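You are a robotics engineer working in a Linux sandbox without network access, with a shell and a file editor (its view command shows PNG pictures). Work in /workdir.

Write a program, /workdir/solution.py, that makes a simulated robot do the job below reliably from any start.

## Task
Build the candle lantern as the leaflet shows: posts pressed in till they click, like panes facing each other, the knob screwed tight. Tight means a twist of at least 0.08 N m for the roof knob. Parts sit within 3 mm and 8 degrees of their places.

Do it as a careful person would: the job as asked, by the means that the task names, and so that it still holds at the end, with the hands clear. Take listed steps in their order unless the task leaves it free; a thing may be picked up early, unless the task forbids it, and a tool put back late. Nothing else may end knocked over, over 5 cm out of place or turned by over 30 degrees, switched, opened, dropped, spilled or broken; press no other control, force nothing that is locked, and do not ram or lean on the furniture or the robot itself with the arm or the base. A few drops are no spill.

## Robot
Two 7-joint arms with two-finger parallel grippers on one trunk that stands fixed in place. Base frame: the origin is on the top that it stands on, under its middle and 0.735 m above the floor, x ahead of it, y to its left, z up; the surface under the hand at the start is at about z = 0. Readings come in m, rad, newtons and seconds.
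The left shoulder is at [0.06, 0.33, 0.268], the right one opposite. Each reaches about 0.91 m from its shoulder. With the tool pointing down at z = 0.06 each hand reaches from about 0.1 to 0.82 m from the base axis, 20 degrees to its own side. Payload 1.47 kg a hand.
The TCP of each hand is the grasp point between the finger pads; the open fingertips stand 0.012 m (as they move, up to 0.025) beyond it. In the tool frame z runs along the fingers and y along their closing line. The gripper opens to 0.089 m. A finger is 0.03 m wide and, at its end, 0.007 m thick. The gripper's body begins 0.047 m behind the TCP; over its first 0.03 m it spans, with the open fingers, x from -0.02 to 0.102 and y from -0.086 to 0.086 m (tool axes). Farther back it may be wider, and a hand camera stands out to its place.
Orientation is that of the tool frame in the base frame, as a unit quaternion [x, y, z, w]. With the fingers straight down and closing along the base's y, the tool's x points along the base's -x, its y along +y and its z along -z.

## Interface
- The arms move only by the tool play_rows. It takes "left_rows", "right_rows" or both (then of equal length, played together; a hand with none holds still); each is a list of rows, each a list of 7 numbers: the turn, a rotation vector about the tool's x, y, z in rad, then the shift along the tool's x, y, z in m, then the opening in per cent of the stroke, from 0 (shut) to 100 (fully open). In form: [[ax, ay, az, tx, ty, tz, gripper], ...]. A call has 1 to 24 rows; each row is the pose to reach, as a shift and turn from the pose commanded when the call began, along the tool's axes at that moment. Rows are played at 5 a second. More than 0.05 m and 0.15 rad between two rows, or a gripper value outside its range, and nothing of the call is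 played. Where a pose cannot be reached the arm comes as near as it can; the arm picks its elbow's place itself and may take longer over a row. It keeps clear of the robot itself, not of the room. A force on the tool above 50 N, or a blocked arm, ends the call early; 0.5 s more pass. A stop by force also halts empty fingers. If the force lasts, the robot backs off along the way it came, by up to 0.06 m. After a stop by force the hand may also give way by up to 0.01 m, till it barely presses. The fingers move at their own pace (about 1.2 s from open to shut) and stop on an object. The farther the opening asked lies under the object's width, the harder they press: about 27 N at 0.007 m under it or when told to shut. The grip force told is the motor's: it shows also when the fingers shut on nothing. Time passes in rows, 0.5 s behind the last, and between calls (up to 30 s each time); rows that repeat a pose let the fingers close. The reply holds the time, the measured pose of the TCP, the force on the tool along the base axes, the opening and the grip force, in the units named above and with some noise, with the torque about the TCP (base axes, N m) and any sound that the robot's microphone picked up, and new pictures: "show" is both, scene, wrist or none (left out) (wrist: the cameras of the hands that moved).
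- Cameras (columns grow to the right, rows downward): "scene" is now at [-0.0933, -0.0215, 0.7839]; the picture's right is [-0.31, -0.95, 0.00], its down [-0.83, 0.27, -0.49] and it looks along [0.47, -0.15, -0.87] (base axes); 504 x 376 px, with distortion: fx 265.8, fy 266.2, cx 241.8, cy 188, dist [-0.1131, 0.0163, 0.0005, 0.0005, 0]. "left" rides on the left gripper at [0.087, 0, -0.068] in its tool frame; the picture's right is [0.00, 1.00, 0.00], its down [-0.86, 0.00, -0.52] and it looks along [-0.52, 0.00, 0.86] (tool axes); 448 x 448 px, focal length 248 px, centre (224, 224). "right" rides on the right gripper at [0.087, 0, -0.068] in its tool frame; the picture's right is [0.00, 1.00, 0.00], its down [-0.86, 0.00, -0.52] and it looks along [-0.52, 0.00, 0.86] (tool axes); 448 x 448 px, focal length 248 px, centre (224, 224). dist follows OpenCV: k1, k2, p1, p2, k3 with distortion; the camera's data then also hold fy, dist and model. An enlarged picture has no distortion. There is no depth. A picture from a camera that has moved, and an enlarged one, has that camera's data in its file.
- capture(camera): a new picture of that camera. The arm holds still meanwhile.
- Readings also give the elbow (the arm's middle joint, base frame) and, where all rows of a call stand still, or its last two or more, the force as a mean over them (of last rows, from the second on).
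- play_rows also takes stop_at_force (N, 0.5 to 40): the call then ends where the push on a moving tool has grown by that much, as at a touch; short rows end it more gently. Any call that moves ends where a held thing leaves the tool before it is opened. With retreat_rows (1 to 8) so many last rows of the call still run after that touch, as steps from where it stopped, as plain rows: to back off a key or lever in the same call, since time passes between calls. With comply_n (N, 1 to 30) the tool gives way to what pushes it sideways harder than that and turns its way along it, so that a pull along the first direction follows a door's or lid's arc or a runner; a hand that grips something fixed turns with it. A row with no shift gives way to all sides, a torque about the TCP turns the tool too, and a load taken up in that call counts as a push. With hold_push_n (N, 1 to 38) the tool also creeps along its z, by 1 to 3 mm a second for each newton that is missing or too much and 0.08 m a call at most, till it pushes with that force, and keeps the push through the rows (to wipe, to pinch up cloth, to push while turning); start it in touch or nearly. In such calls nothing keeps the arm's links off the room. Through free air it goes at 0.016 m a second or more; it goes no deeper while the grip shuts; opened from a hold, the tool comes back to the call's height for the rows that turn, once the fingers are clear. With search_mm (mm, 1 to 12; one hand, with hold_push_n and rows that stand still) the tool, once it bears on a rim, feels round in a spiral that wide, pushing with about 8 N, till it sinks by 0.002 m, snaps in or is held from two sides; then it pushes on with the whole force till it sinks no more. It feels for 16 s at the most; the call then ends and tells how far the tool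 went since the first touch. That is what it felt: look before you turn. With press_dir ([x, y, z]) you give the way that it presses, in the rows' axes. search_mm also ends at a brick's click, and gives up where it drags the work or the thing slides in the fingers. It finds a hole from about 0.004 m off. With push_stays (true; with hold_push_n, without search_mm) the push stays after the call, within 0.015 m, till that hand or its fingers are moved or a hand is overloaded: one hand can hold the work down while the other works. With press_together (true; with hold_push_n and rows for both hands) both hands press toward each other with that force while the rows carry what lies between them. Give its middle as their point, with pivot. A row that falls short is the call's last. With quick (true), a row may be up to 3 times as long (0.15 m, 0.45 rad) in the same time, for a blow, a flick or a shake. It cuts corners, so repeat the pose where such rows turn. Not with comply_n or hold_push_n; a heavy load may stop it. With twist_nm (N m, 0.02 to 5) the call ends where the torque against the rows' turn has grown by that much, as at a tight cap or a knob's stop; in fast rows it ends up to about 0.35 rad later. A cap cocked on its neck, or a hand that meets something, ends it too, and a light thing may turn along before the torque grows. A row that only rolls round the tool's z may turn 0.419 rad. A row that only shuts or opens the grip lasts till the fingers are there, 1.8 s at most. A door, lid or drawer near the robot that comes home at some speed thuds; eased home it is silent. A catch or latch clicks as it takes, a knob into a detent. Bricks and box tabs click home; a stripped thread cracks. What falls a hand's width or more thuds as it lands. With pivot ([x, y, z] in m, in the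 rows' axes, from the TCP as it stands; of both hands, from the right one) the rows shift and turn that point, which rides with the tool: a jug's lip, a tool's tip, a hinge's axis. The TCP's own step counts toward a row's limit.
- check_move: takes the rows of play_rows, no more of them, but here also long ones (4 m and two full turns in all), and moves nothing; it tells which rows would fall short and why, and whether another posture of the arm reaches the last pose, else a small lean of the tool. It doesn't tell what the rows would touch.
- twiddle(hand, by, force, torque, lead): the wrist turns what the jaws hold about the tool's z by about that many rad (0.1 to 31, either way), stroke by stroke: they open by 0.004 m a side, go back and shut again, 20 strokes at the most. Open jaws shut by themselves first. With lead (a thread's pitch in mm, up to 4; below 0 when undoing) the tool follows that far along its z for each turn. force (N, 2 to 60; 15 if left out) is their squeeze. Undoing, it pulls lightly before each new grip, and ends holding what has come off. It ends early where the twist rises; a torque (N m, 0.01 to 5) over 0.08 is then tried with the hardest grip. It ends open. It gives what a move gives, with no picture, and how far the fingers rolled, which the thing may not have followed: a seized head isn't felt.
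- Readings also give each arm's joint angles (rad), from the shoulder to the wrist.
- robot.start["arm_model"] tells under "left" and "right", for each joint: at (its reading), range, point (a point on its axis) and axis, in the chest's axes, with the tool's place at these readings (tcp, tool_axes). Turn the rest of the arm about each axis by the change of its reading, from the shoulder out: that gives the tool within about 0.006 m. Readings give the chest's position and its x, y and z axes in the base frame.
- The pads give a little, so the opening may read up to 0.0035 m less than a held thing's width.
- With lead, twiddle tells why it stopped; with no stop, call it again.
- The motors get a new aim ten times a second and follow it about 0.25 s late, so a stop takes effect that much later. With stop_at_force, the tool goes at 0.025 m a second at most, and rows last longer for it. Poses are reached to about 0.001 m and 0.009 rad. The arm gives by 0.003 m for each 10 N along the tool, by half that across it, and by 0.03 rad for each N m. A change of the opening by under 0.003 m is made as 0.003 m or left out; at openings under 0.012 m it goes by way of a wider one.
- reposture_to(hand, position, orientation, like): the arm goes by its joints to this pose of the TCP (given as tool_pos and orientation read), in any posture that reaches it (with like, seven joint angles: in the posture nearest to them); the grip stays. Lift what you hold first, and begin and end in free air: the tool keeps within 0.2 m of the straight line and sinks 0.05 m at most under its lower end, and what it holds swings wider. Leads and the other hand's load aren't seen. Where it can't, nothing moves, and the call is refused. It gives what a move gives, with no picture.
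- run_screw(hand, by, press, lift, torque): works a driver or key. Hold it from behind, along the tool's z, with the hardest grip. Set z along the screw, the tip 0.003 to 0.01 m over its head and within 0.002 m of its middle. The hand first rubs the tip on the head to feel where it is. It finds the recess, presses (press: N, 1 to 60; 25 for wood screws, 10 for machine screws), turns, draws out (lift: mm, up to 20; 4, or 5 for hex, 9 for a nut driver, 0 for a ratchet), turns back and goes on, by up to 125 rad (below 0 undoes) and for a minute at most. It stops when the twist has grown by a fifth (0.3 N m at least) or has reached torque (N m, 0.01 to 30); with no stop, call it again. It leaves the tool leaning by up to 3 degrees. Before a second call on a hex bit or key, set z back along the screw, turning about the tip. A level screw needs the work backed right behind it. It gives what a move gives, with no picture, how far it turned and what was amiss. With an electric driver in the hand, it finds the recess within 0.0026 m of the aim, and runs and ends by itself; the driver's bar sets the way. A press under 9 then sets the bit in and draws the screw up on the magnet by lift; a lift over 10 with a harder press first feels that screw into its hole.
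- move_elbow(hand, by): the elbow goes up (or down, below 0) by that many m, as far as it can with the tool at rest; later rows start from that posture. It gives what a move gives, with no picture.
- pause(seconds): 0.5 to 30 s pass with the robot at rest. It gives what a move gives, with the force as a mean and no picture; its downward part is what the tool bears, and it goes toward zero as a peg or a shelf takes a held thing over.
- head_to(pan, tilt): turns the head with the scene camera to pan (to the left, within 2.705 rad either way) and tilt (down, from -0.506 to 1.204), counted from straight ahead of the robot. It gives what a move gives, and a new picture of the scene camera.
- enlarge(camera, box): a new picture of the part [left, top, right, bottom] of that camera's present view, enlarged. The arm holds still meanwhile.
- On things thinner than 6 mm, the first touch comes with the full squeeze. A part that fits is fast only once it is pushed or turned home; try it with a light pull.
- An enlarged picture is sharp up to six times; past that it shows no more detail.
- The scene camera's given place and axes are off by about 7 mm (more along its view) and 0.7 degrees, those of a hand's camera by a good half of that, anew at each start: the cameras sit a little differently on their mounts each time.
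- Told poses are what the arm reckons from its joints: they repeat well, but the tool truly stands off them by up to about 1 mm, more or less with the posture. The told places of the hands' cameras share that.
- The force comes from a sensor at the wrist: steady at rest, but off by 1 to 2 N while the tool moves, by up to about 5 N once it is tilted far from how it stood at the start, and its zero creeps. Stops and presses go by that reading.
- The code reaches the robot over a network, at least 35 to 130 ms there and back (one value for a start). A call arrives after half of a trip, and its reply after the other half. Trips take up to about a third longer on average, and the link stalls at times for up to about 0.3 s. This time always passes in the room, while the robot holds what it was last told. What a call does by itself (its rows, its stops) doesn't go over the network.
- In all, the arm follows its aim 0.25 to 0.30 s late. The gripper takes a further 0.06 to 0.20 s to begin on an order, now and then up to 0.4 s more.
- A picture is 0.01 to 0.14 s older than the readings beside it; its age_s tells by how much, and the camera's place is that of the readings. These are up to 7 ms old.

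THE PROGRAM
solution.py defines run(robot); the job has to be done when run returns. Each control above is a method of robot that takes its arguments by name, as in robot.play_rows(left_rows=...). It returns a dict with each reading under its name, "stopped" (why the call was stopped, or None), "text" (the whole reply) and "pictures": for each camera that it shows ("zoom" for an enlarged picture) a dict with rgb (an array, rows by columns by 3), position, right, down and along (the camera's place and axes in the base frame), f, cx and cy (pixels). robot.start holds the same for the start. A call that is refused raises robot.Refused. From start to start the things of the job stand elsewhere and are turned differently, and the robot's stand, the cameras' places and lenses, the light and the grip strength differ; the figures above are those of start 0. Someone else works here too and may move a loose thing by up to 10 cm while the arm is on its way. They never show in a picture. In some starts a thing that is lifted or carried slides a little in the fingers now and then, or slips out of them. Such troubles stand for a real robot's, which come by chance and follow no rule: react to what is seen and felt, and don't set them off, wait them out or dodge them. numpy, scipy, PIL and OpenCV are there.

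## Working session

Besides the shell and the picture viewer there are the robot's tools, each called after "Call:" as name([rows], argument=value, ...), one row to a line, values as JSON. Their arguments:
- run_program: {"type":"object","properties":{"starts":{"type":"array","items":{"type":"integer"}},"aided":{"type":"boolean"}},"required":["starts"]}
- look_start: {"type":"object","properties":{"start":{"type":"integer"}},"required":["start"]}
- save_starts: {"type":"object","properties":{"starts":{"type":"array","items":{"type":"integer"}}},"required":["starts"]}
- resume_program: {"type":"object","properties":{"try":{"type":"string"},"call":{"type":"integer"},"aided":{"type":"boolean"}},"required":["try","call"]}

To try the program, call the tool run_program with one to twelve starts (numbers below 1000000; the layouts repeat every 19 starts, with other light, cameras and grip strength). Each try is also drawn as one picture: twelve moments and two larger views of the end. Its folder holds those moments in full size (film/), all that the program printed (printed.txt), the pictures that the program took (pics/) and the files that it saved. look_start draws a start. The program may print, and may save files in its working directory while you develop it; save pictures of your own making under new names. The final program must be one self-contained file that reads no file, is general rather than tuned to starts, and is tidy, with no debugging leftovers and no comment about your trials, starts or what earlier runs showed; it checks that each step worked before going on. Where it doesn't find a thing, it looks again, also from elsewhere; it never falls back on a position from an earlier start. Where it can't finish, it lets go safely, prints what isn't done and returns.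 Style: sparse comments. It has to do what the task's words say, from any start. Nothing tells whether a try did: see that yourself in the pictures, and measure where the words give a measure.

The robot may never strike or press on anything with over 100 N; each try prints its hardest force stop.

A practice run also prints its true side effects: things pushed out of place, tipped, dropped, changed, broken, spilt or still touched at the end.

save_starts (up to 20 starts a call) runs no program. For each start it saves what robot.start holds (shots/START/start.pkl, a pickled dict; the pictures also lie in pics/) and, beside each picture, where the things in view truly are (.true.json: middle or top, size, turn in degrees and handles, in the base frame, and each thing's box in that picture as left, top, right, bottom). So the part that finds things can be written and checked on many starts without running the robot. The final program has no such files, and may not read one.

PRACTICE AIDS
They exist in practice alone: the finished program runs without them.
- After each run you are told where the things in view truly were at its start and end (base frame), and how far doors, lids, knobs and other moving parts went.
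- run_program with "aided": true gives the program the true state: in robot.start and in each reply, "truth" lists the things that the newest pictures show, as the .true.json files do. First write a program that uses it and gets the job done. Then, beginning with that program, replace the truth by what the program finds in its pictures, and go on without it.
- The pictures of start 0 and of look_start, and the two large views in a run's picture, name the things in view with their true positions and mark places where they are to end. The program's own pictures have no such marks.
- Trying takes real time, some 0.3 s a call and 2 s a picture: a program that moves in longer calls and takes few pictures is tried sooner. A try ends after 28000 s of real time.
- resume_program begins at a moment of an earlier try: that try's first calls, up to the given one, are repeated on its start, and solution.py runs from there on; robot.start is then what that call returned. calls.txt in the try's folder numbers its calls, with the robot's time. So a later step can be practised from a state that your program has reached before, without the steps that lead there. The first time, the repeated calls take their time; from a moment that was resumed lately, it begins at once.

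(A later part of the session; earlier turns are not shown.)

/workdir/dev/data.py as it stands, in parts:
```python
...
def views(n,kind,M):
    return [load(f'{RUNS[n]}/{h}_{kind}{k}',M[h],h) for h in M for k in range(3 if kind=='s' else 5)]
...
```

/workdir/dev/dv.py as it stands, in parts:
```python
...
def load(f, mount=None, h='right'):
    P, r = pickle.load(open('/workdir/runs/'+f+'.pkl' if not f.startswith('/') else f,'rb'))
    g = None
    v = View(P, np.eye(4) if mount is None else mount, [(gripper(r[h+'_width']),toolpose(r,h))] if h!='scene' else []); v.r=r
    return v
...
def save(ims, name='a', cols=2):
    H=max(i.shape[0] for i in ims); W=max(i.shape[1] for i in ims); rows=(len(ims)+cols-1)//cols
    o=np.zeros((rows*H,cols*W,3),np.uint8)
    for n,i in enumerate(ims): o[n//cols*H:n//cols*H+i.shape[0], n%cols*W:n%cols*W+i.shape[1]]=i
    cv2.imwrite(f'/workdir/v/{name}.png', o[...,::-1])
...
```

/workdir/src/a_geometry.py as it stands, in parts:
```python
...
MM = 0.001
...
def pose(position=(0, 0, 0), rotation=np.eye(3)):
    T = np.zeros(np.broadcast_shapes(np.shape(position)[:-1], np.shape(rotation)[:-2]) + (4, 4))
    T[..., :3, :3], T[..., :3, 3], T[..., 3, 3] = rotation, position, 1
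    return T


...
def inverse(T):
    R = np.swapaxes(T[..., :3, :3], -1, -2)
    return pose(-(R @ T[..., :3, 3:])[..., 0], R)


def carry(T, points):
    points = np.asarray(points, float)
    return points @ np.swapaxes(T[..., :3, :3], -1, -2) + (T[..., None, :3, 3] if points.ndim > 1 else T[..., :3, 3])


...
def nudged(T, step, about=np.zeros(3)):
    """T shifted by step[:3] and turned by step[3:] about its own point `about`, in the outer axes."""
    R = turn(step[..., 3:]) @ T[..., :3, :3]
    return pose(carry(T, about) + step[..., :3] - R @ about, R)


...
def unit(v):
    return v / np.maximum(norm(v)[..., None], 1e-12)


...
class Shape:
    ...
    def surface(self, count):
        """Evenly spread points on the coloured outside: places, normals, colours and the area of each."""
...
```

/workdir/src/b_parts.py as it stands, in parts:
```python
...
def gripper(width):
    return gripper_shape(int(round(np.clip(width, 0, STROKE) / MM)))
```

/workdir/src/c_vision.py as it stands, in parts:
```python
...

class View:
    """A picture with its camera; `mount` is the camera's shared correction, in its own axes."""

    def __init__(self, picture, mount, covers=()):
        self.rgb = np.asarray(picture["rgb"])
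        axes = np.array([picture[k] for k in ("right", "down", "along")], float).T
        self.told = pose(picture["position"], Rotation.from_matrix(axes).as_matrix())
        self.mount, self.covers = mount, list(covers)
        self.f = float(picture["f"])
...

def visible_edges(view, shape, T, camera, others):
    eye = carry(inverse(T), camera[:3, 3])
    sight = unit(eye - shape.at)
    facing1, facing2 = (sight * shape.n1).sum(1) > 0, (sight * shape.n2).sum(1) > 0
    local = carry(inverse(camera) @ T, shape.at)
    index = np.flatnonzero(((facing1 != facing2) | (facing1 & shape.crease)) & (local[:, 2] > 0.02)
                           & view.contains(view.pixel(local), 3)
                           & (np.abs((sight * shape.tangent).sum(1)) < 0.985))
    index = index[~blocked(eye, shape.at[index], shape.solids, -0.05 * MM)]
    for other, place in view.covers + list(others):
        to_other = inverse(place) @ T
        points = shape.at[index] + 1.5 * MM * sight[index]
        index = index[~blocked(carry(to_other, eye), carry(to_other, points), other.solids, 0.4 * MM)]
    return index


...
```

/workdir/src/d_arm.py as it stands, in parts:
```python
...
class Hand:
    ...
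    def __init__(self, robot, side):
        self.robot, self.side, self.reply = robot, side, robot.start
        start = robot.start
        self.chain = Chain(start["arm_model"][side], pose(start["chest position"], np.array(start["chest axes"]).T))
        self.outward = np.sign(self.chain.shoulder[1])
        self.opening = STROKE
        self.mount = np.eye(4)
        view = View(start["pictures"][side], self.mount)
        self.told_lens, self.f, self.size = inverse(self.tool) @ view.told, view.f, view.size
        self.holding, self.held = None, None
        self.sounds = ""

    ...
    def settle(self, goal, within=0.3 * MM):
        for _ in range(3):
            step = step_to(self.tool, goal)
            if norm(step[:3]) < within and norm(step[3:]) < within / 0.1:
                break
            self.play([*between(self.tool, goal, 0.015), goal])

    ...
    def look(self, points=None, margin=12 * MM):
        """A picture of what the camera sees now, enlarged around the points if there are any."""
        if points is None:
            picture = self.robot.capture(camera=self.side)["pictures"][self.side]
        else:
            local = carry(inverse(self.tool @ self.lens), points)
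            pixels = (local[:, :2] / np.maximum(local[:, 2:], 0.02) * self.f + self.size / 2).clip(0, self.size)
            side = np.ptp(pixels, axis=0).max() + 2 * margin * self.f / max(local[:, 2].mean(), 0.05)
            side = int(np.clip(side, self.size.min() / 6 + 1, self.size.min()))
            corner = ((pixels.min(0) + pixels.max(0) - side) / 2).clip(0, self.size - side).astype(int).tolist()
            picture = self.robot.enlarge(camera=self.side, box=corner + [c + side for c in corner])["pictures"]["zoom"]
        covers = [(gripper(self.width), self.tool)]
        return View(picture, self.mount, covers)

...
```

View /workdir/v/a.png

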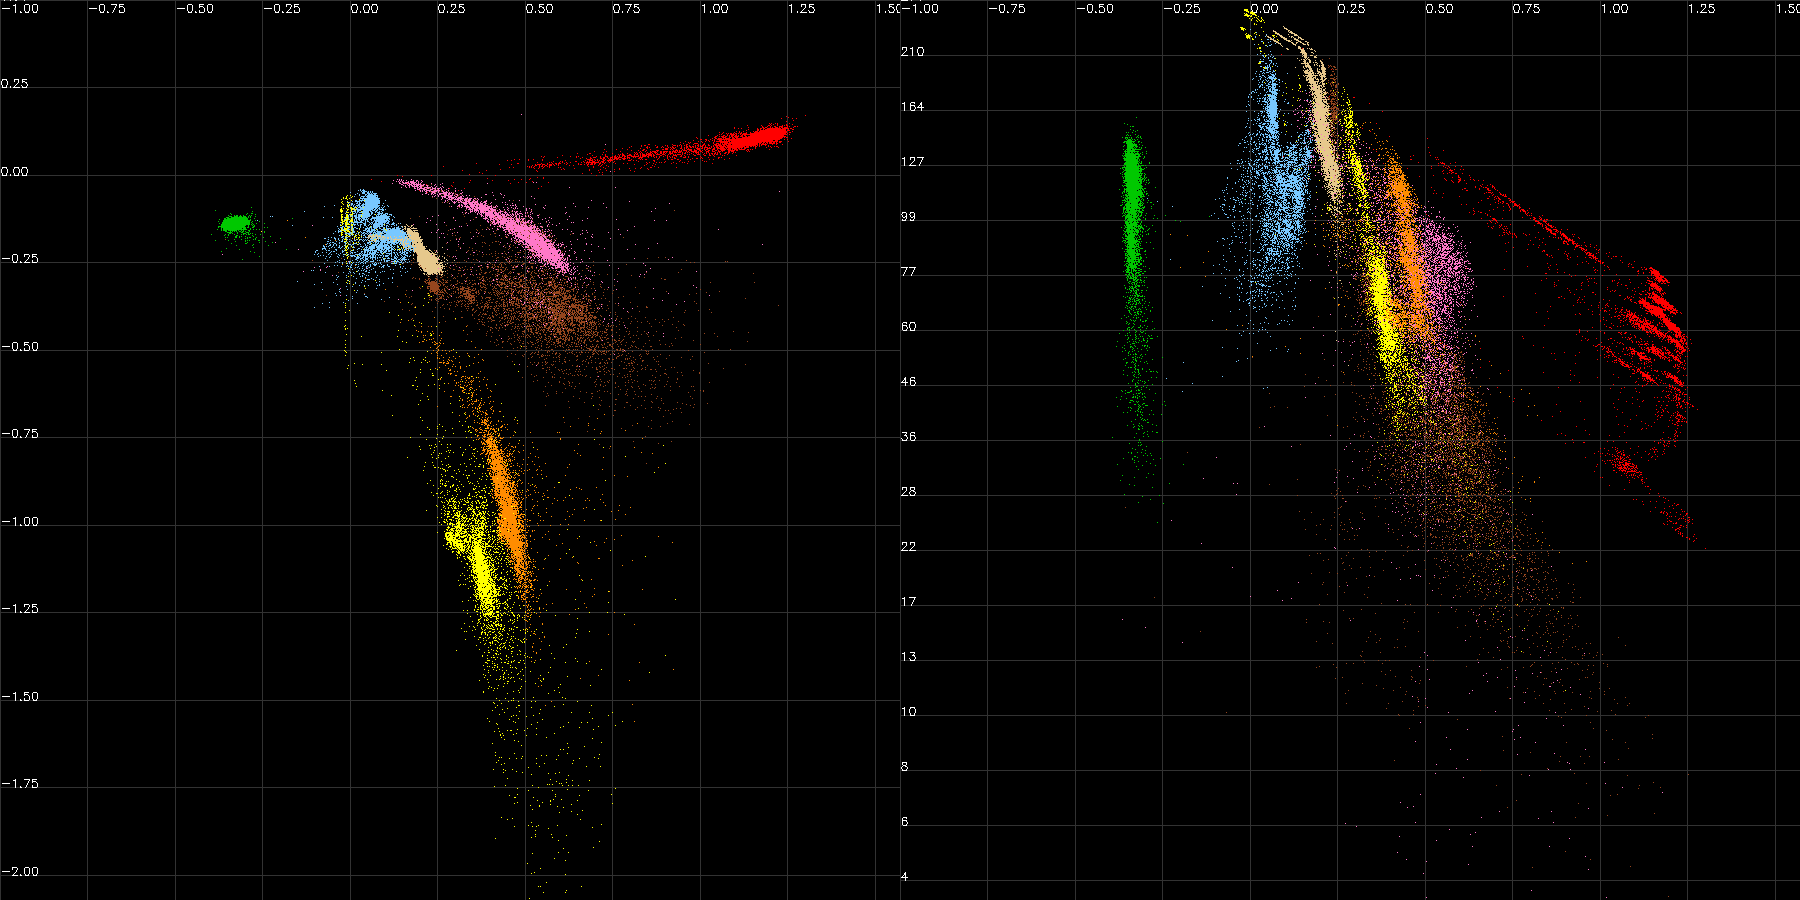

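```bash
cd /workdir && python3 - <<'E'
s=open('/workdir/src/c_vision.py').read()
a=s.index('class View:'); b=s.index('def visible_edges')
s=s[:a]+'''BOARD_GREEN = np.array([-0.34, 0.0, -0.14])


def ramp(value, low, high):
    return np.clip((value - low) / (high - low), 0, 1)


def colour_cast(views):
    """A camera's colour error, judged by the board's green."""
    pixels = np.log(np.concatenate([view.soft.reshape(-1, 3) for view in views]) + 4)
    hues = pixels - pixels[:, 1:2]
    green = (hues[:, 0] < -0.12) & (hues[:, 2] < 0.03) & (pixels[:, 1] > np.log(45))
    return np.median(hues[green], axis=0) - BOARD_GREEN if green.sum() > 500 else np.zeros(3)


class View:
    """A picture with its camera. `mount` and `cast` are that camera's corrections, shared by all its views."""

    def __init__(self, picture, mount, cast, covers=()):
        self.rgb = np.asarray(picture["rgb"])
        axes = np.array([picture[k] for k in ("right", "down", "along")], float).T
        self.told = pose(picture["position"], Rotation.from_matrix(axes).as_matrix())
        self.mount, self.cast, self.covers = mount, cast, list(covers)
        self.f = float(picture["f"])
        self.centre = np.array([picture["cx"], picture["cy"]], float) - 0.5
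        self.size = np.array(self.rgb.shape[1::-1])
        self.soft = cv2.GaussianBlur(self.rgb.astype(np.float32), (0, 0), 0.7)

    @property
    def camera(self):
        return self.told @ self.mount

    @functools.cached_property
    def colours(self):
        """For each of the kit's colours, how much each pixel is of it, from 0 to 1."""
        r, g, b = np.moveaxis(np.log(self.soft + 4) - self.cast.astype(np.float32), -1, 0)
        warm, cool, light = r - g, b - g, np.exp(g)
        green = ramp(-warm, 0.12, 0.22)
        yellow = ramp(-cool - 0.6 * np.maximum(warm - 0.35, 0), 0.42, 0.6)
        red = ramp(warm, 0.4, 0.55) * ramp(cool, -0.06, 0)
        glare = ramp(warm + 0.9 * cool, 0.05, 0.11) * ramp(warm, 0.08, 0.13) * ramp(light, 75, 95)
        brown = np.maximum(ramp(warm, 0.3, 0.4), glare) * (1 - red) * (1 - yellow)
        white = ramp(-warm, -0.2, -0.13) * (1 - green) * (1 - glare) * ramp(light, 45, 65)
        return dict(green=green, brass=yellow, orange=yellow, red=red, brown=brown, white=white)

    def pixel(self, local):
        return local[..., :2] / np.maximum(local[..., 2:], 5 * MM) * self.f + self.centre

    def project(self, points):
        return self.pixel(carry(inverse(self.camera), points))

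    def contains(self, pixels, margin=0):
        return ((pixels >= margin) & (pixels <= self.size - 1 - margin)).all(-1)

    def uncovered(self, others):
        """1 where the picture shows neither the gripper nor one of the others, else 0."""
        mask = np.ones(self.size[::-1], np.uint8)
        for shape, place in self.covers + list(others):
            for solid in shape.solids:
                local = carry(inverse(self.camera) @ place, solid.points)
                if local[:, 2].max() > 0.03:
                    outline = cv2.convexHull(self.pixel(local).round().astype(np.int32))
                    cv2.fillConvexPoly(mask, outline, 0)
                    cv2.polylines(mask, [outline], True, 0, int(2 + self.f * 3 * MM / max(local[:, 2].mean(), 0.1)))
        mask[int(self.centre[1] + 0.6 * self.f):] = 0
        return mask


'''+s[b:]
s=s.rstrip('\n')+'''


class Evidence:
    """Rates poses of a shape by how much of its colours they cover in some views."""

    def __init__(self, views, shape, others, samples=150):
        self.views, self.shape = views, shape
        self.places, self.normals, colours, self.area = shape.surface(samples)
        names, self.layer = np.unique(colours, return_inverse=True)
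        self.maps = []
        for view in views:
            layers = (np.array([view.colours[name] for name in names]) - 0.5) * view.uncovered(others)
            self.maps.append(np.pad(2 * layers, ((0, 0), (1, 1), (1, 1))))

    def rate(self, poses):
        """The area that agrees less the area that doesn't, and the area seen, summed over the views."""
        gain, seen = np.zeros((2, len(poses)))
        for view, layers in zip(self.views, self.maps):
            M = inverse(view.camera) @ poses
            local = carry(M, self.places)
            facing = np.maximum(0, -(unit(local) * (self.normals @ np.swapaxes(M[:, :3, :3], 1, 2))).sum(-1))
            pixels = (view.pixel(local) + 1.5).clip(0, view.size + 1).astype(int)
            value = layers[self.layer, pixels[..., 1], pixels[..., 0]]
            gain += (facing * value).sum(1)
            seen += (facing * np.abs(value)).sum(1)
        return gain * self.area, seen * self.area

    def improve(self, T, spread, settle, rounds=14):
        """Climbs from T by random steps that shrink; `settle` sets each tried pose on what bears it."""
        random = np.random.default_rng(0)
        best = T[None]
        for scale in np.geomspace(1, 0.08, rounds):
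            steps = random.normal(size=(160, 6)) * spread * scale * (random.random((160, 6)) < 0.6)
            tried = np.r_[best, settle(nudged(best[np.arange(160) % len(best)], steps, self.shape.middle))]
            best = tried[np.argsort(-self.rate(tried)[0])[:6]]
        return best[0]


'''
open('/workdir/src/c_vision.py','w').write(s)
s=open('/workdir/src/d_arm.py').read()
s=s.replace("self.mount = np.eye(4)\n        view = View(start[\"pictures\"][side], self.mount)","self.mount, self.cast = np.eye(4), np.zeros(3)\n        view = View(start[\"pictures\"][side], self.mount, self.cast)")
s=s.replace("        covers = [(gripper(self.width), self.tool)]\n        return View(picture, self.mount, covers)","        covers = [(gripper(self.width), self.tool)]\n        return View(picture, self.mount, self.cast, covers)")
open('/workdir/src/d_arm.py','w').write(s)
s=open('/workdir/dev/dv.py').read()
s=s.replace("else mount, [","else mount, np.zeros(3), [")
open('/workdir/dev/dv.py','w').write(s)
E
cd dev; cat >> data.py <<'E'
def balanced(n,M):
    S,C=[],[]
    for h in M:
        s=views(n,'s',{h:M[h]}); c=views(n,'c',{h:M[h]}); cast=colour_cast(s)
        for v in s+c: v.cast=cast
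        S+=s; C+=c
    return S,C
def classes(v,others=()):
    cols=dict(green=(0,90,0),brass=(255,220,0),red=(255,0,0),brown=(255,0,255),white=(120,200,255))
    im=sum(v.colours[k][...,None]*np.array(c) for k,c in cols.items())
    return (np.clip(im,0,255)*(0.35+0.65*v.uncovered(others))[...,None]).astype(np.uint8)
E
cat > t10.py <<'E'
from data import *
cal=pickle.load(open('cal.pkl','rb'))
ims=[]
for n in (13,11): 
    S,C=balanced(n,cal[n]); ims+=[classes(v) for v in S]
for f in ('knob1','knob3','postb0','candle0'):
    v=load('009_start1/'+f,np.load('M1.npy')); ims.append(classes(v))
save(ims,cols=4)
E
python3 t10.py
```

```text
(no output)
```

View /workdir/v/a.png

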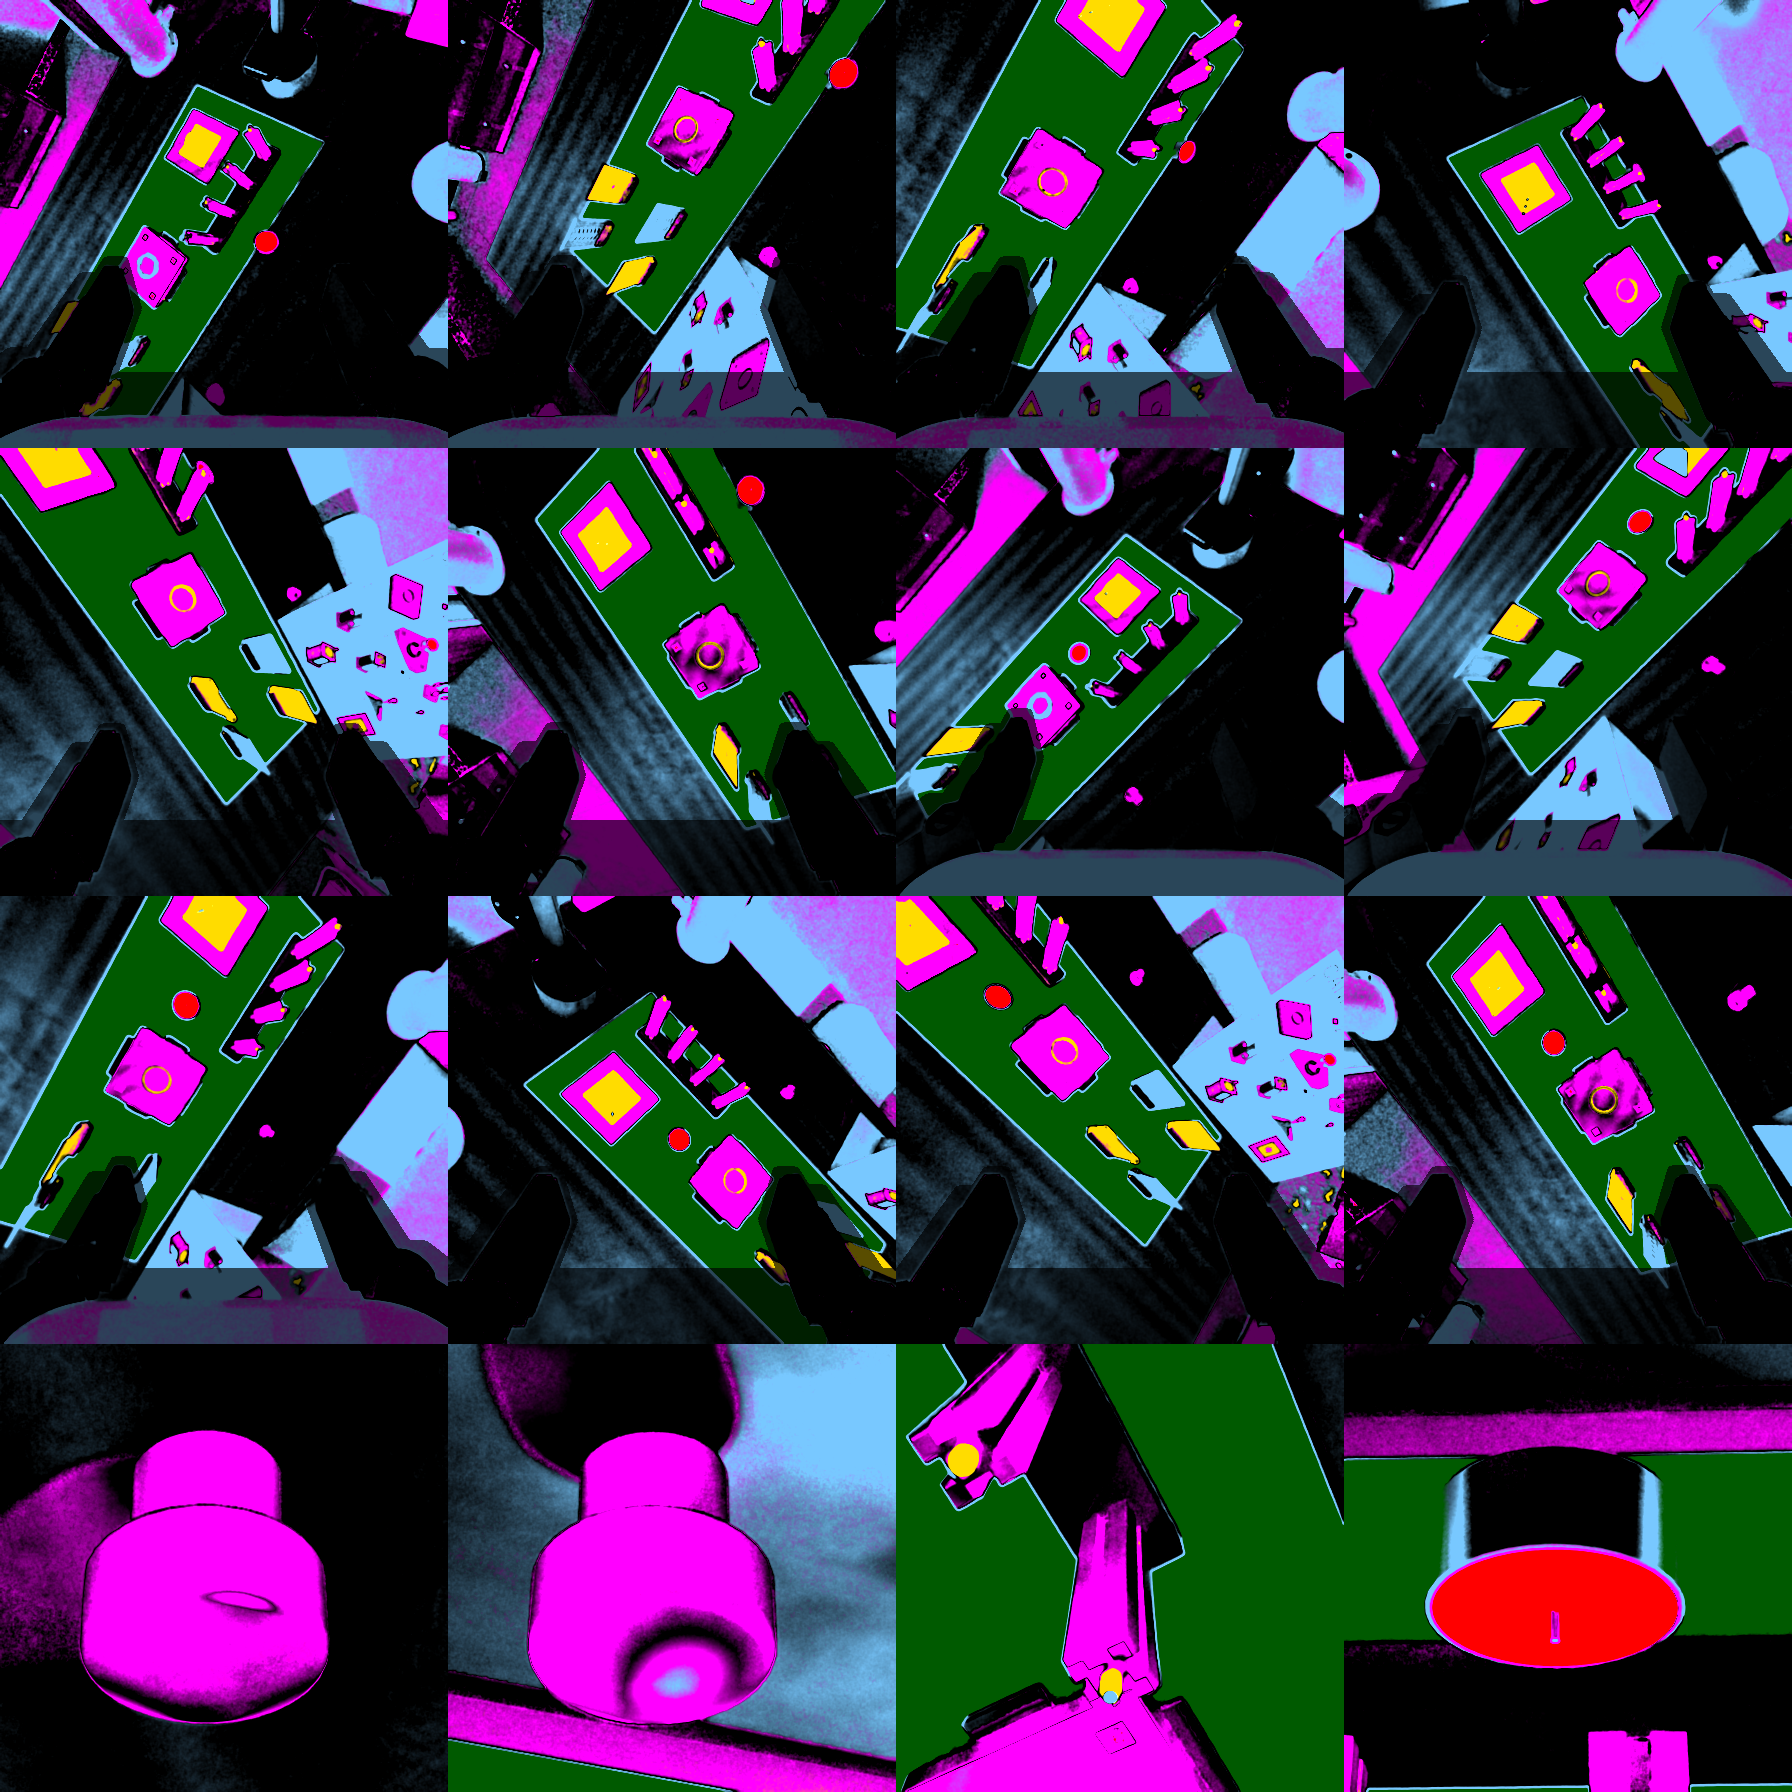

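```bash
cd /workdir && ls -la . src dev && wc -l src/* dev/*.py && cat src/a_geometry.py src/b_parts.py
```

```text
.:
total 68
drwxr-xr-x  9 agent agent  4096 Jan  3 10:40 .
drwxr-xr-x 22 root  root   4096 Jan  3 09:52 ..
drwxr-xr-x  2 agent agent  4096 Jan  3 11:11 dev
drwxr-xr-x  2 agent agent  4096 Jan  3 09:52 pics
drwxr-xr-x 30 agent agent  4096 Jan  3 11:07 runs
drwxr-xr-x 21 agent agent  4096 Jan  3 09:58 shots
-rw-r--r--  1 agent agent 31830 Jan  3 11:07 solution.py
drwxr-xr-x  2 agent agent  4096 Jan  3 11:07 src
drwxr-xr-x  3 agent agent  4096 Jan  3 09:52 start0
drwxr-xr-x  2 agent agent  4096 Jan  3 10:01 v

dev:
total 11368
drwxr-xr-x 2 agent agent     4096 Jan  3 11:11 .
drwxr-xr-x 9 agent agent     4096 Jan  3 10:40 ..
-rw-r--r-- 1 agent agent      256 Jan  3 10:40 M1.npy
-rw-r--r-- 1 agent agent     3103 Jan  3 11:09 cal.pkl
-rw-r--r-- 1 agent agent 11508599 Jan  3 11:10 col.pkl
-rw-r--r-- 1 agent agent     2245 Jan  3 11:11 data.py
-rw-r--r-- 1 agent agent     1507 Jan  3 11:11 dv.py
-rw-r--r-- 1 agent agent      973 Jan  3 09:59 e1.py
-rw-r--r-- 1 agent agent     1821 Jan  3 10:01 e2.py
-rw-r--r-- 1 agent agent     3197 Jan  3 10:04 e3.py
-rw-r--r-- 1 agent agent     4087 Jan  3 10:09 e4.py
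-rw-r--r-- 1 agent agent      412 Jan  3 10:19 e5.py
-rw-r--r-- 1 agent agent     4381 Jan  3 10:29 e6.py
-rw-r--r-- 1 agent agent     1816 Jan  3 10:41 e7.py
-rw-r--r-- 1 agent agent     1850 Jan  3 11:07 e8.py
-rw-r--r-- 1 agent agent     1442 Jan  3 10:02 kin.py
-rw-r--r-- 1 agent agent      248 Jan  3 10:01 leafrect.py
-rw-r--r-- 1 agent agent     4061 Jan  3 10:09 lib0.py
-rw-r--r-- 1 agent agent     1715 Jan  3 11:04 mock.py
-rw-r--r-- 1 agent agent      466 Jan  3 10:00 mont.py
-rw-r--r-- 1 agent agent     1960 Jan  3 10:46 pfit.py
-rw-r--r-- 1 agent agent     1261 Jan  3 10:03 rect.py
-rw-r--r-- 1 agent agent      740 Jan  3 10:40 t1.py
-rw-r--r-- 1 agent agent      274 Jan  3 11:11 t10.py
-rw-r--r-- 1 agent agent     1542 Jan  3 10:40 t2.py
-rw-r--r-- 1 agent agent     1021 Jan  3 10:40 t3.py
-rw-r--r-- 1 agent agent     2419 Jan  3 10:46 t4.py
-rw-r--r-- 1 agent agent      292 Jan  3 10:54 t5.py
-rw-r--r-- 1 agent agent      362 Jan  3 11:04 t6.py
-rw-r--r-- 1 agent agent      333 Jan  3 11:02 t7.py
-rw-r--r-- 1 agent agent     1672 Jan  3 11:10 t8.py
-rw-r--r-- 1 agent agent     3768 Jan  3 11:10 t9.py

src:
total 48
drwxr-xr-x 2 agent agent  4096 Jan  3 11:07 .
drwxr-xr-x 9 agent agent  4096 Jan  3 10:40 ..
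-rw-r--r-- 1 agent agent  7829 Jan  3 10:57 a_geometry.py
-rw-r--r-- 1 agent agent  3481 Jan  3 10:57 b_parts.py
-rw-r--r-- 1 agent agent 10346 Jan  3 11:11 c_vision.py
-rw-r--r-- 1 agent agent  7521 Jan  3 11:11 d_arm.py
-rw-r--r-- 1 agent agent  4590 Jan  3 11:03 e_moves.py
  221 src/a_geometry.py
   69 src/b_parts.py
  200 src/c_vision.py
  156 src/d_arm.py
  108 src/e_moves.py
   43 dev/data.py
   23 dev/dv.py
   22 dev/e1.py
   33 dev/e2.py
   49 dev/e3.py
   55 dev/e4.py
    7 dev/e5.py
   69 dev/e6.py
   21 dev/e7.py
   27 dev/e8.py
   28 dev/kin.py
    6 dev/leafrect.py
   73 dev/lib0.py
   26 dev/mock.py
   10 dev/mont.py
   32 dev/pfit.py
   22 dev/rect.py
   12 dev/t1.py
    8 dev/t10.py
   19 dev/t2.py
   17 dev/t3.py
   19 dev/t4.py
    9 dev/t5.py
    5 dev/t6.py
    4 dev/t7.py
   24 dev/t8.py
   54 dev/t9.py
 1471 total
"""Builds the candle lantern: candle, posts, orange panes, white panes, roof, knob."""
import functools
import itertools
from typing import NamedTuple

import cv2
import numpy as np
from scipy.spatial import ConvexHull
from scipy.spatial.transform import Rotation

MM = 0.001
DEG = np.pi / 180
QUARTER = np.pi / 2
UP = np.array([0.0, 0.0, 1.0])
CORNERS = ((1, 1), (1, -1), (-1, 1), (-1, -1))


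class Trouble(Exception):
    """A step did not go as planned."""


# ---------------------------------------------------------------- poses

def turn(vector):
    return Rotation.from_rotvec(np.array(vector, float)).as_matrix()


def rotvec(matrix):
    return Rotation.from_matrix(matrix).as_rotvec()


def pose(position=(0, 0, 0), rotation=np.eye(3)):
    T = np.zeros(np.broadcast_shapes(np.shape(position)[:-1], np.shape(rotation)[:-2]) + (4, 4))
    T[..., :3, :3], T[..., :3, 3], T[..., 3, 3] = rotation, position, 1
    return T


def spin(x=0.0, y=0.0, z=0.0):
    return pose(rotation=turn([x, y, z]))


def flat(position, yaw=0.0):
    return pose(position, turn(np.multiply.outer(yaw, UP)))


def inverse(T):
    R = np.swapaxes(T[..., :3, :3], -1, -2)
    return pose(-(R @ T[..., :3, 3:])[..., 0], R)


def carry(T, points):
    points = np.asarray(points, float)
    return points @ np.swapaxes(T[..., :3, :3], -1, -2) + (T[..., None, :3, 3] if points.ndim > 1 else T[..., :3, 3])


def shifted(T, by):
    return pose(T[..., :3, 3] + by, T[..., :3, :3])


def raised(T, by):
    return shifted(T, np.multiply.outer(by, UP))


def backed(T, by):
    return T @ pose(np.multiply.outer(by, -UP))


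def nudged(T, step, about=np.zeros(3)):
    """T shifted by step[:3] and turned by step[3:] about its own point `about`, in the outer axes."""
    R = turn(step[..., 3:]) @ T[..., :3, :3]
    return pose(carry(T, about) + step[..., :3] - R @ about, R)


def step_to(A, B):
    return np.concatenate([B[..., :3, 3] - A[..., :3, 3],
                           rotvec(B[..., :3, :3] @ np.swapaxes(A[..., :3, :3], -1, -2))], -1)


def between(A, B, stride, swing=0.1):
    step = step_to(A, B)
    count = int(max(1, np.ceil(norm(step[:3]) / stride), np.ceil(norm(step[3:]) / swing)))
    return nudged(A, np.outer(np.arange(1, count + 1) / count, step))


def yaw_of(T):
    return np.arctan2(T[1, 0] - T[0, 1], T[0, 0] + T[1, 1])


def tilt_of(T):
    return np.arccos(np.clip(T[..., 2, 2], -1, 1))


def wrap(angle, period=2 * np.pi):
    return (angle + period / 2) % period - period / 2


def norm(v):
    return np.sqrt(np.square(v).sum(-1))


def unit(v):
    return v / np.maximum(norm(v)[..., None], 1e-12)


def compass(angle):
    return np.array([np.cos(angle), np.sin(angle), 0])


def circuit(count):
    return np.arange(count) * 2 * np.pi / count


# ---------------------------------------------------------------- shapes

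class Solid:
    """A convex body with its planes, edges and triangles."""

    def __init__(self, points, colour=None):
        self.points, self.colour = np.array(points, float), colour
        hull = ConvexHull(self.points)
        box = np.c_[np.r_[np.eye(3), -np.eye(3)], np.r_[-self.points.max(0), self.points.min(0)]]
        planes = np.r_[hull.equations, box]
        self.planes = planes[np.unique(planes.round(5) + 0.0, axis=0, return_index=True)[1]]
        self.triangles, self.normals = self.points[hull.simplices], hull.equations[:, :3]
        self.edges = []
        for i, (corners, neighbours) in enumerate(zip(hull.simplices, hull.neighbors)):
            for k, j in enumerate(neighbours):
                a, b = self.normals[i], self.normals[j]
                if i < j and a @ b < 0.9999:
                    self.edges.append((*self.points[np.delete(corners, k)], a, b, a @ b < 0.8))

    def distance(self, points):
        return (points @ self.planes[:, :3].T + self.planes[:, 3]).max(-1)


def square(half, z, at=(0, 0)):
    hx, hy = np.broadcast_to(half, 2)
    return [MM * np.array([at[0] + i * hx, at[1] + j * hy, z]) for i, j in ((1, 1), (-1, 1), (-1, -1), (1, -1))]


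def circle(radius, z, at=(0, 0), sides=32):
    return [MM * (np.array([*at, z]) + radius * compass(a)) for a in circuit(sides)]


def block(x, y, z, colour=None):
    return Solid(MM * np.array(list(itertools.product(x, y, z))), colour)


def lathe(profile, colour=None, sides=32):
    return Solid([p for radius, z in profile for p in circle(radius, z, sides=sides)], colour)


def marking(loop, normal=UP):
    return [(a, b, normal, normal, True) for a, b in zip(loop, loop[1:] + loop[:1])]


def along_edges(edges, spacing):
    samples = []
    for a, b, n1, n2, crease in edges:
        count = int(np.clip(round(norm(b - a) / spacing), 1, 40))
        samples += [(a + t * (b - a), unit(b - a), n1, n2, crease) for t in (np.arange(count) + 0.5) / count]
    return [np.array(column) for column in zip(*samples)]


class Shape:
    """Solids and markings as pictures show them; `bulk` is a plainer body for collisions and colours."""

    def __init__(self, solids, markings=(), spacing=2 * MM, bulk=None):
        self.solids, self.bulk = solids, bulk or solids
        self.points = np.vstack([s.points for s in self.bulk])
        self.middle = (self.points.min(0) + self.points.max(0)) / 2
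        self.radius = norm(self.points - self.middle).max()
        self.at, self.tangent, self.n1, self.n2, self.crease = along_edges(
            [e for s in solids for e in s.edges] + list(markings), spacing)
        skin = np.r_[self.points, along_edges([e for s in self.bulk for e in s.edges], 7 * MM)[0]]
        self.skin = skin[np.unique((skin / (4 * MM)).round(), axis=0, return_index=True)[1]]

    def distance(self, points):
        return np.min([s.distance(points) for s in self.bulk], axis=0)

    @functools.lru_cache(None)
    def surface(self, count):
        """Evenly spread points on the coloured outside: places, normals, colours and the area of each."""
        triangles = np.concatenate([s.triangles for s in self.bulk])
        normals = np.concatenate([s.normals for s in self.bulk])
        colours = np.array([s.colour or "" for s in self.bulk for _ in s.normals])
        a, b, c = np.swapaxes(triangles, 0, 1)
        areas = np.cumsum(norm(np.cross(b - a, c - a)) / 2 * (colours != ""))
        index = np.arange(count) + 0.5
        face = np.searchsorted(areas, index / count * areas[-1])
        u, v = np.outer((0.7548777, 0.5698403), index) % 1
        u, v = np.where(u + v > 1, (1 - u, 1 - v), (u, v))
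        places = a[face] + u[:, None] * (b - a)[face] + v[:, None] * (c - a)[face]
        outside = self.distance(places + 1e-4 * normals[face]) > 0
        return places[outside], normals[face][outside], colours[face][outside], areas[-1] / count


def blocked(eye, points, solids, grow):
    """Which sight lines from the eye to the points cross one of the solids."""
    hit = np.zeros(len(points), bool)
    for solid in solids:
        start = solid.planes[:, :3] @ eye + solid.planes[:, 3] - grow
        rate = (points - eye) @ solid.planes[:, :3].T
        rate[np.abs(rate) < 1e-12] = 1e-12
        t = -start / rate
        hit |= np.where(rate < 0, t, 0).max(1, initial=0) < np.where(rate > 0, t, 1).min(1, initial=1)
    return hit


def gap(shape, poses, other, place, far=0.04):
    """The room between two shapes, for each pose of the first; no more than `far`."""
    relative = inverse(place) @ poses
    room = np.full(len(poses), far)
    for A, B, M in ((shape, other, relative), (other, shape, inverse(relative))):
        near = np.flatnonzero(B.distance(carry(M, A.middle)) < A.radius + far)
        points = carry(M[near], A.skin)
        close = (np.abs(points - B.middle) < B.points.max(0) - B.middle + far).all(-1)
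        np.minimum.at(room, near[np.nonzero(close)[0]], B.distance(points[close]))
    return room


# The kit, in mm; each part's origin is the middle of its underside.
PITCH = 42
BASE_TOP, RING_TOP = 20, 25
TENON, SHOULDER, POST_TOP = 12, 112, 120
PANE_HALF, PANE_TOP = 37, 99
CANDLE_RADIUS, CANDLE_TOP = 19, 16
ROOF_PLATE, CHIMNEY_FOOT, CHIMNEY_TOP, STUD_TOP = 8, 24, 42, 52
KNOB_RADIUS, KNOB_NECK, KNOB_TOP = 14, 15.4, 31

BASE = Shape(
    [block((-60, 60), (-60, 60), (0, BASE_TOP), "brown")],
    [e for i, j in CORNERS for e in marking(square(6.8, BASE_TOP, (i * PITCH, j * PITCH)))]
    + marking(circle(23, RING_TOP, sides=48)) + marking(circle(20.3, RING_TOP, sides=48)),
    spacing=3 * MM)
POST = Shape(
    [Solid(square(4, 0) + square(5, 1) + square(5, TENON), "brown"),
     lathe(((3, SHOULDER), (3, POST_TOP - 2.5), (1.5, POST_TOP)), "brass", 16),
     block((-4.6, 4.6), (-4.6, 4.6), (TENON, SHOULDER), "brown")]
    + [Solid(square(3.45, TENON, at) + square(3.45, SHOULDER - 2.5, at) + square(2.3, SHOULDER, at), "brown")
       for at in 5.55 * np.array(CORNERS)],
    spacing=3 * MM,
    bulk=[block((-9, 9), (-9, 9), (TENON, SHOULDER), "brown"), block((-5, 5), (-5, 5), (0, TENON), "brown"),
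          block((-3, 3), (-3, 3), (SHOULDER, POST_TOP), "brass")])
PANES = {colour: Shape([block((-PANE_HALF, PANE_HALF), (-1.5, 1.5), (0, PANE_TOP), colour)])
         for colour in ("orange", "white")}
CANDLE = Shape([lathe(((CANDLE_RADIUS, 0), (CANDLE_RADIUS, CANDLE_TOP)), sides=48)],
               marking(circle(CANDLE_RADIUS - 0.9, CANDLE_TOP, sides=48)),
               bulk=[lathe(((CANDLE_RADIUS, 0), (CANDLE_RADIUS, CANDLE_TOP - 0.1)), sides=16),
                     lathe(((CANDLE_RADIUS - 1, CANDLE_TOP - 0.2), (CANDLE_RADIUS - 1, CANDLE_TOP)), "red", 16)])
ROOF = Shape(
    [block((-60, 60), (-60, 60), (0, ROOF_PLATE), "brown"),
     Solid(square(36, ROOF_PLATE) + square(15, CHIMNEY_FOOT), "brass"),
     lathe(((14, CHIMNEY_FOOT), (14, CHIMNEY_TOP)), "brass"),
     lathe(((3, CHIMNEY_TOP), (3, STUD_TOP)), "brass", 16)],
    [e for i, j in CORNERS for e in marking(circle(3.85, ROOF_PLATE, (i * PITCH, j * PITCH), 12))],
    spacing=3 * MM)
KNOB = Shape([lathe(((9, 0), (9, KNOB_NECK)), "brown"),
              lathe(((KNOB_RADIUS, KNOB_NECK), (KNOB_RADIUS, 25.4), (12.2, 27.5), (9, 29.3), (4.5, 30.6),
                     (1, KNOB_TOP)), "brown")])


# The gripper, in its tool frame.
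STROKE = 0.0887
PALM = 0.047


def tip_reach(width):
    """How far the fingertips stand beyond the TCP at this opening."""
    return np.sqrt(0.055 ** 2 - (0.0355 - (STROKE - width) / 2) ** 2) - 0.030


@functools.lru_cache(None)
def gripper_shape(millimetres):
    y, z = millimetres / 2, tip_reach(millimetres * MM) / MM
    solids = [Solid(square((22, 50), -47) + square((32, 54), -100) + square((38, 48), -155))]
    fittings = [block((-60, -30), (-30, 30), (-125, -81)), block((72, 112), (-20, 20), (-102, -60)),
                Solid(square((10, 10), -90, (88, 0)) + square((10, 10), -135, (36, 0)))]
    for s in (1, -1):
        solids += [block((-15, 15), (s * y, s * (y + 7)), (z - 50, z)),
                   block((-15, 15), (s * y, s * (y + 13)), (z - 50, z - 10)),
                   Solid(square((17, 9), z - 42, (0, s * (y + 8))) + square((17, 12), z - 62, (0, s * (y + 10)))
                         + square((10, 6), z - 76, (0, s * (y + 38))) + square((10, 6), -75, (0, s * 40)))]
    return Shape(solids, spacing=5 * MM, bulk=solids + fittings)


def gripper(width):
    return gripper_shape(int(round(np.clip(width, 0, STROKE) / MM)))
```

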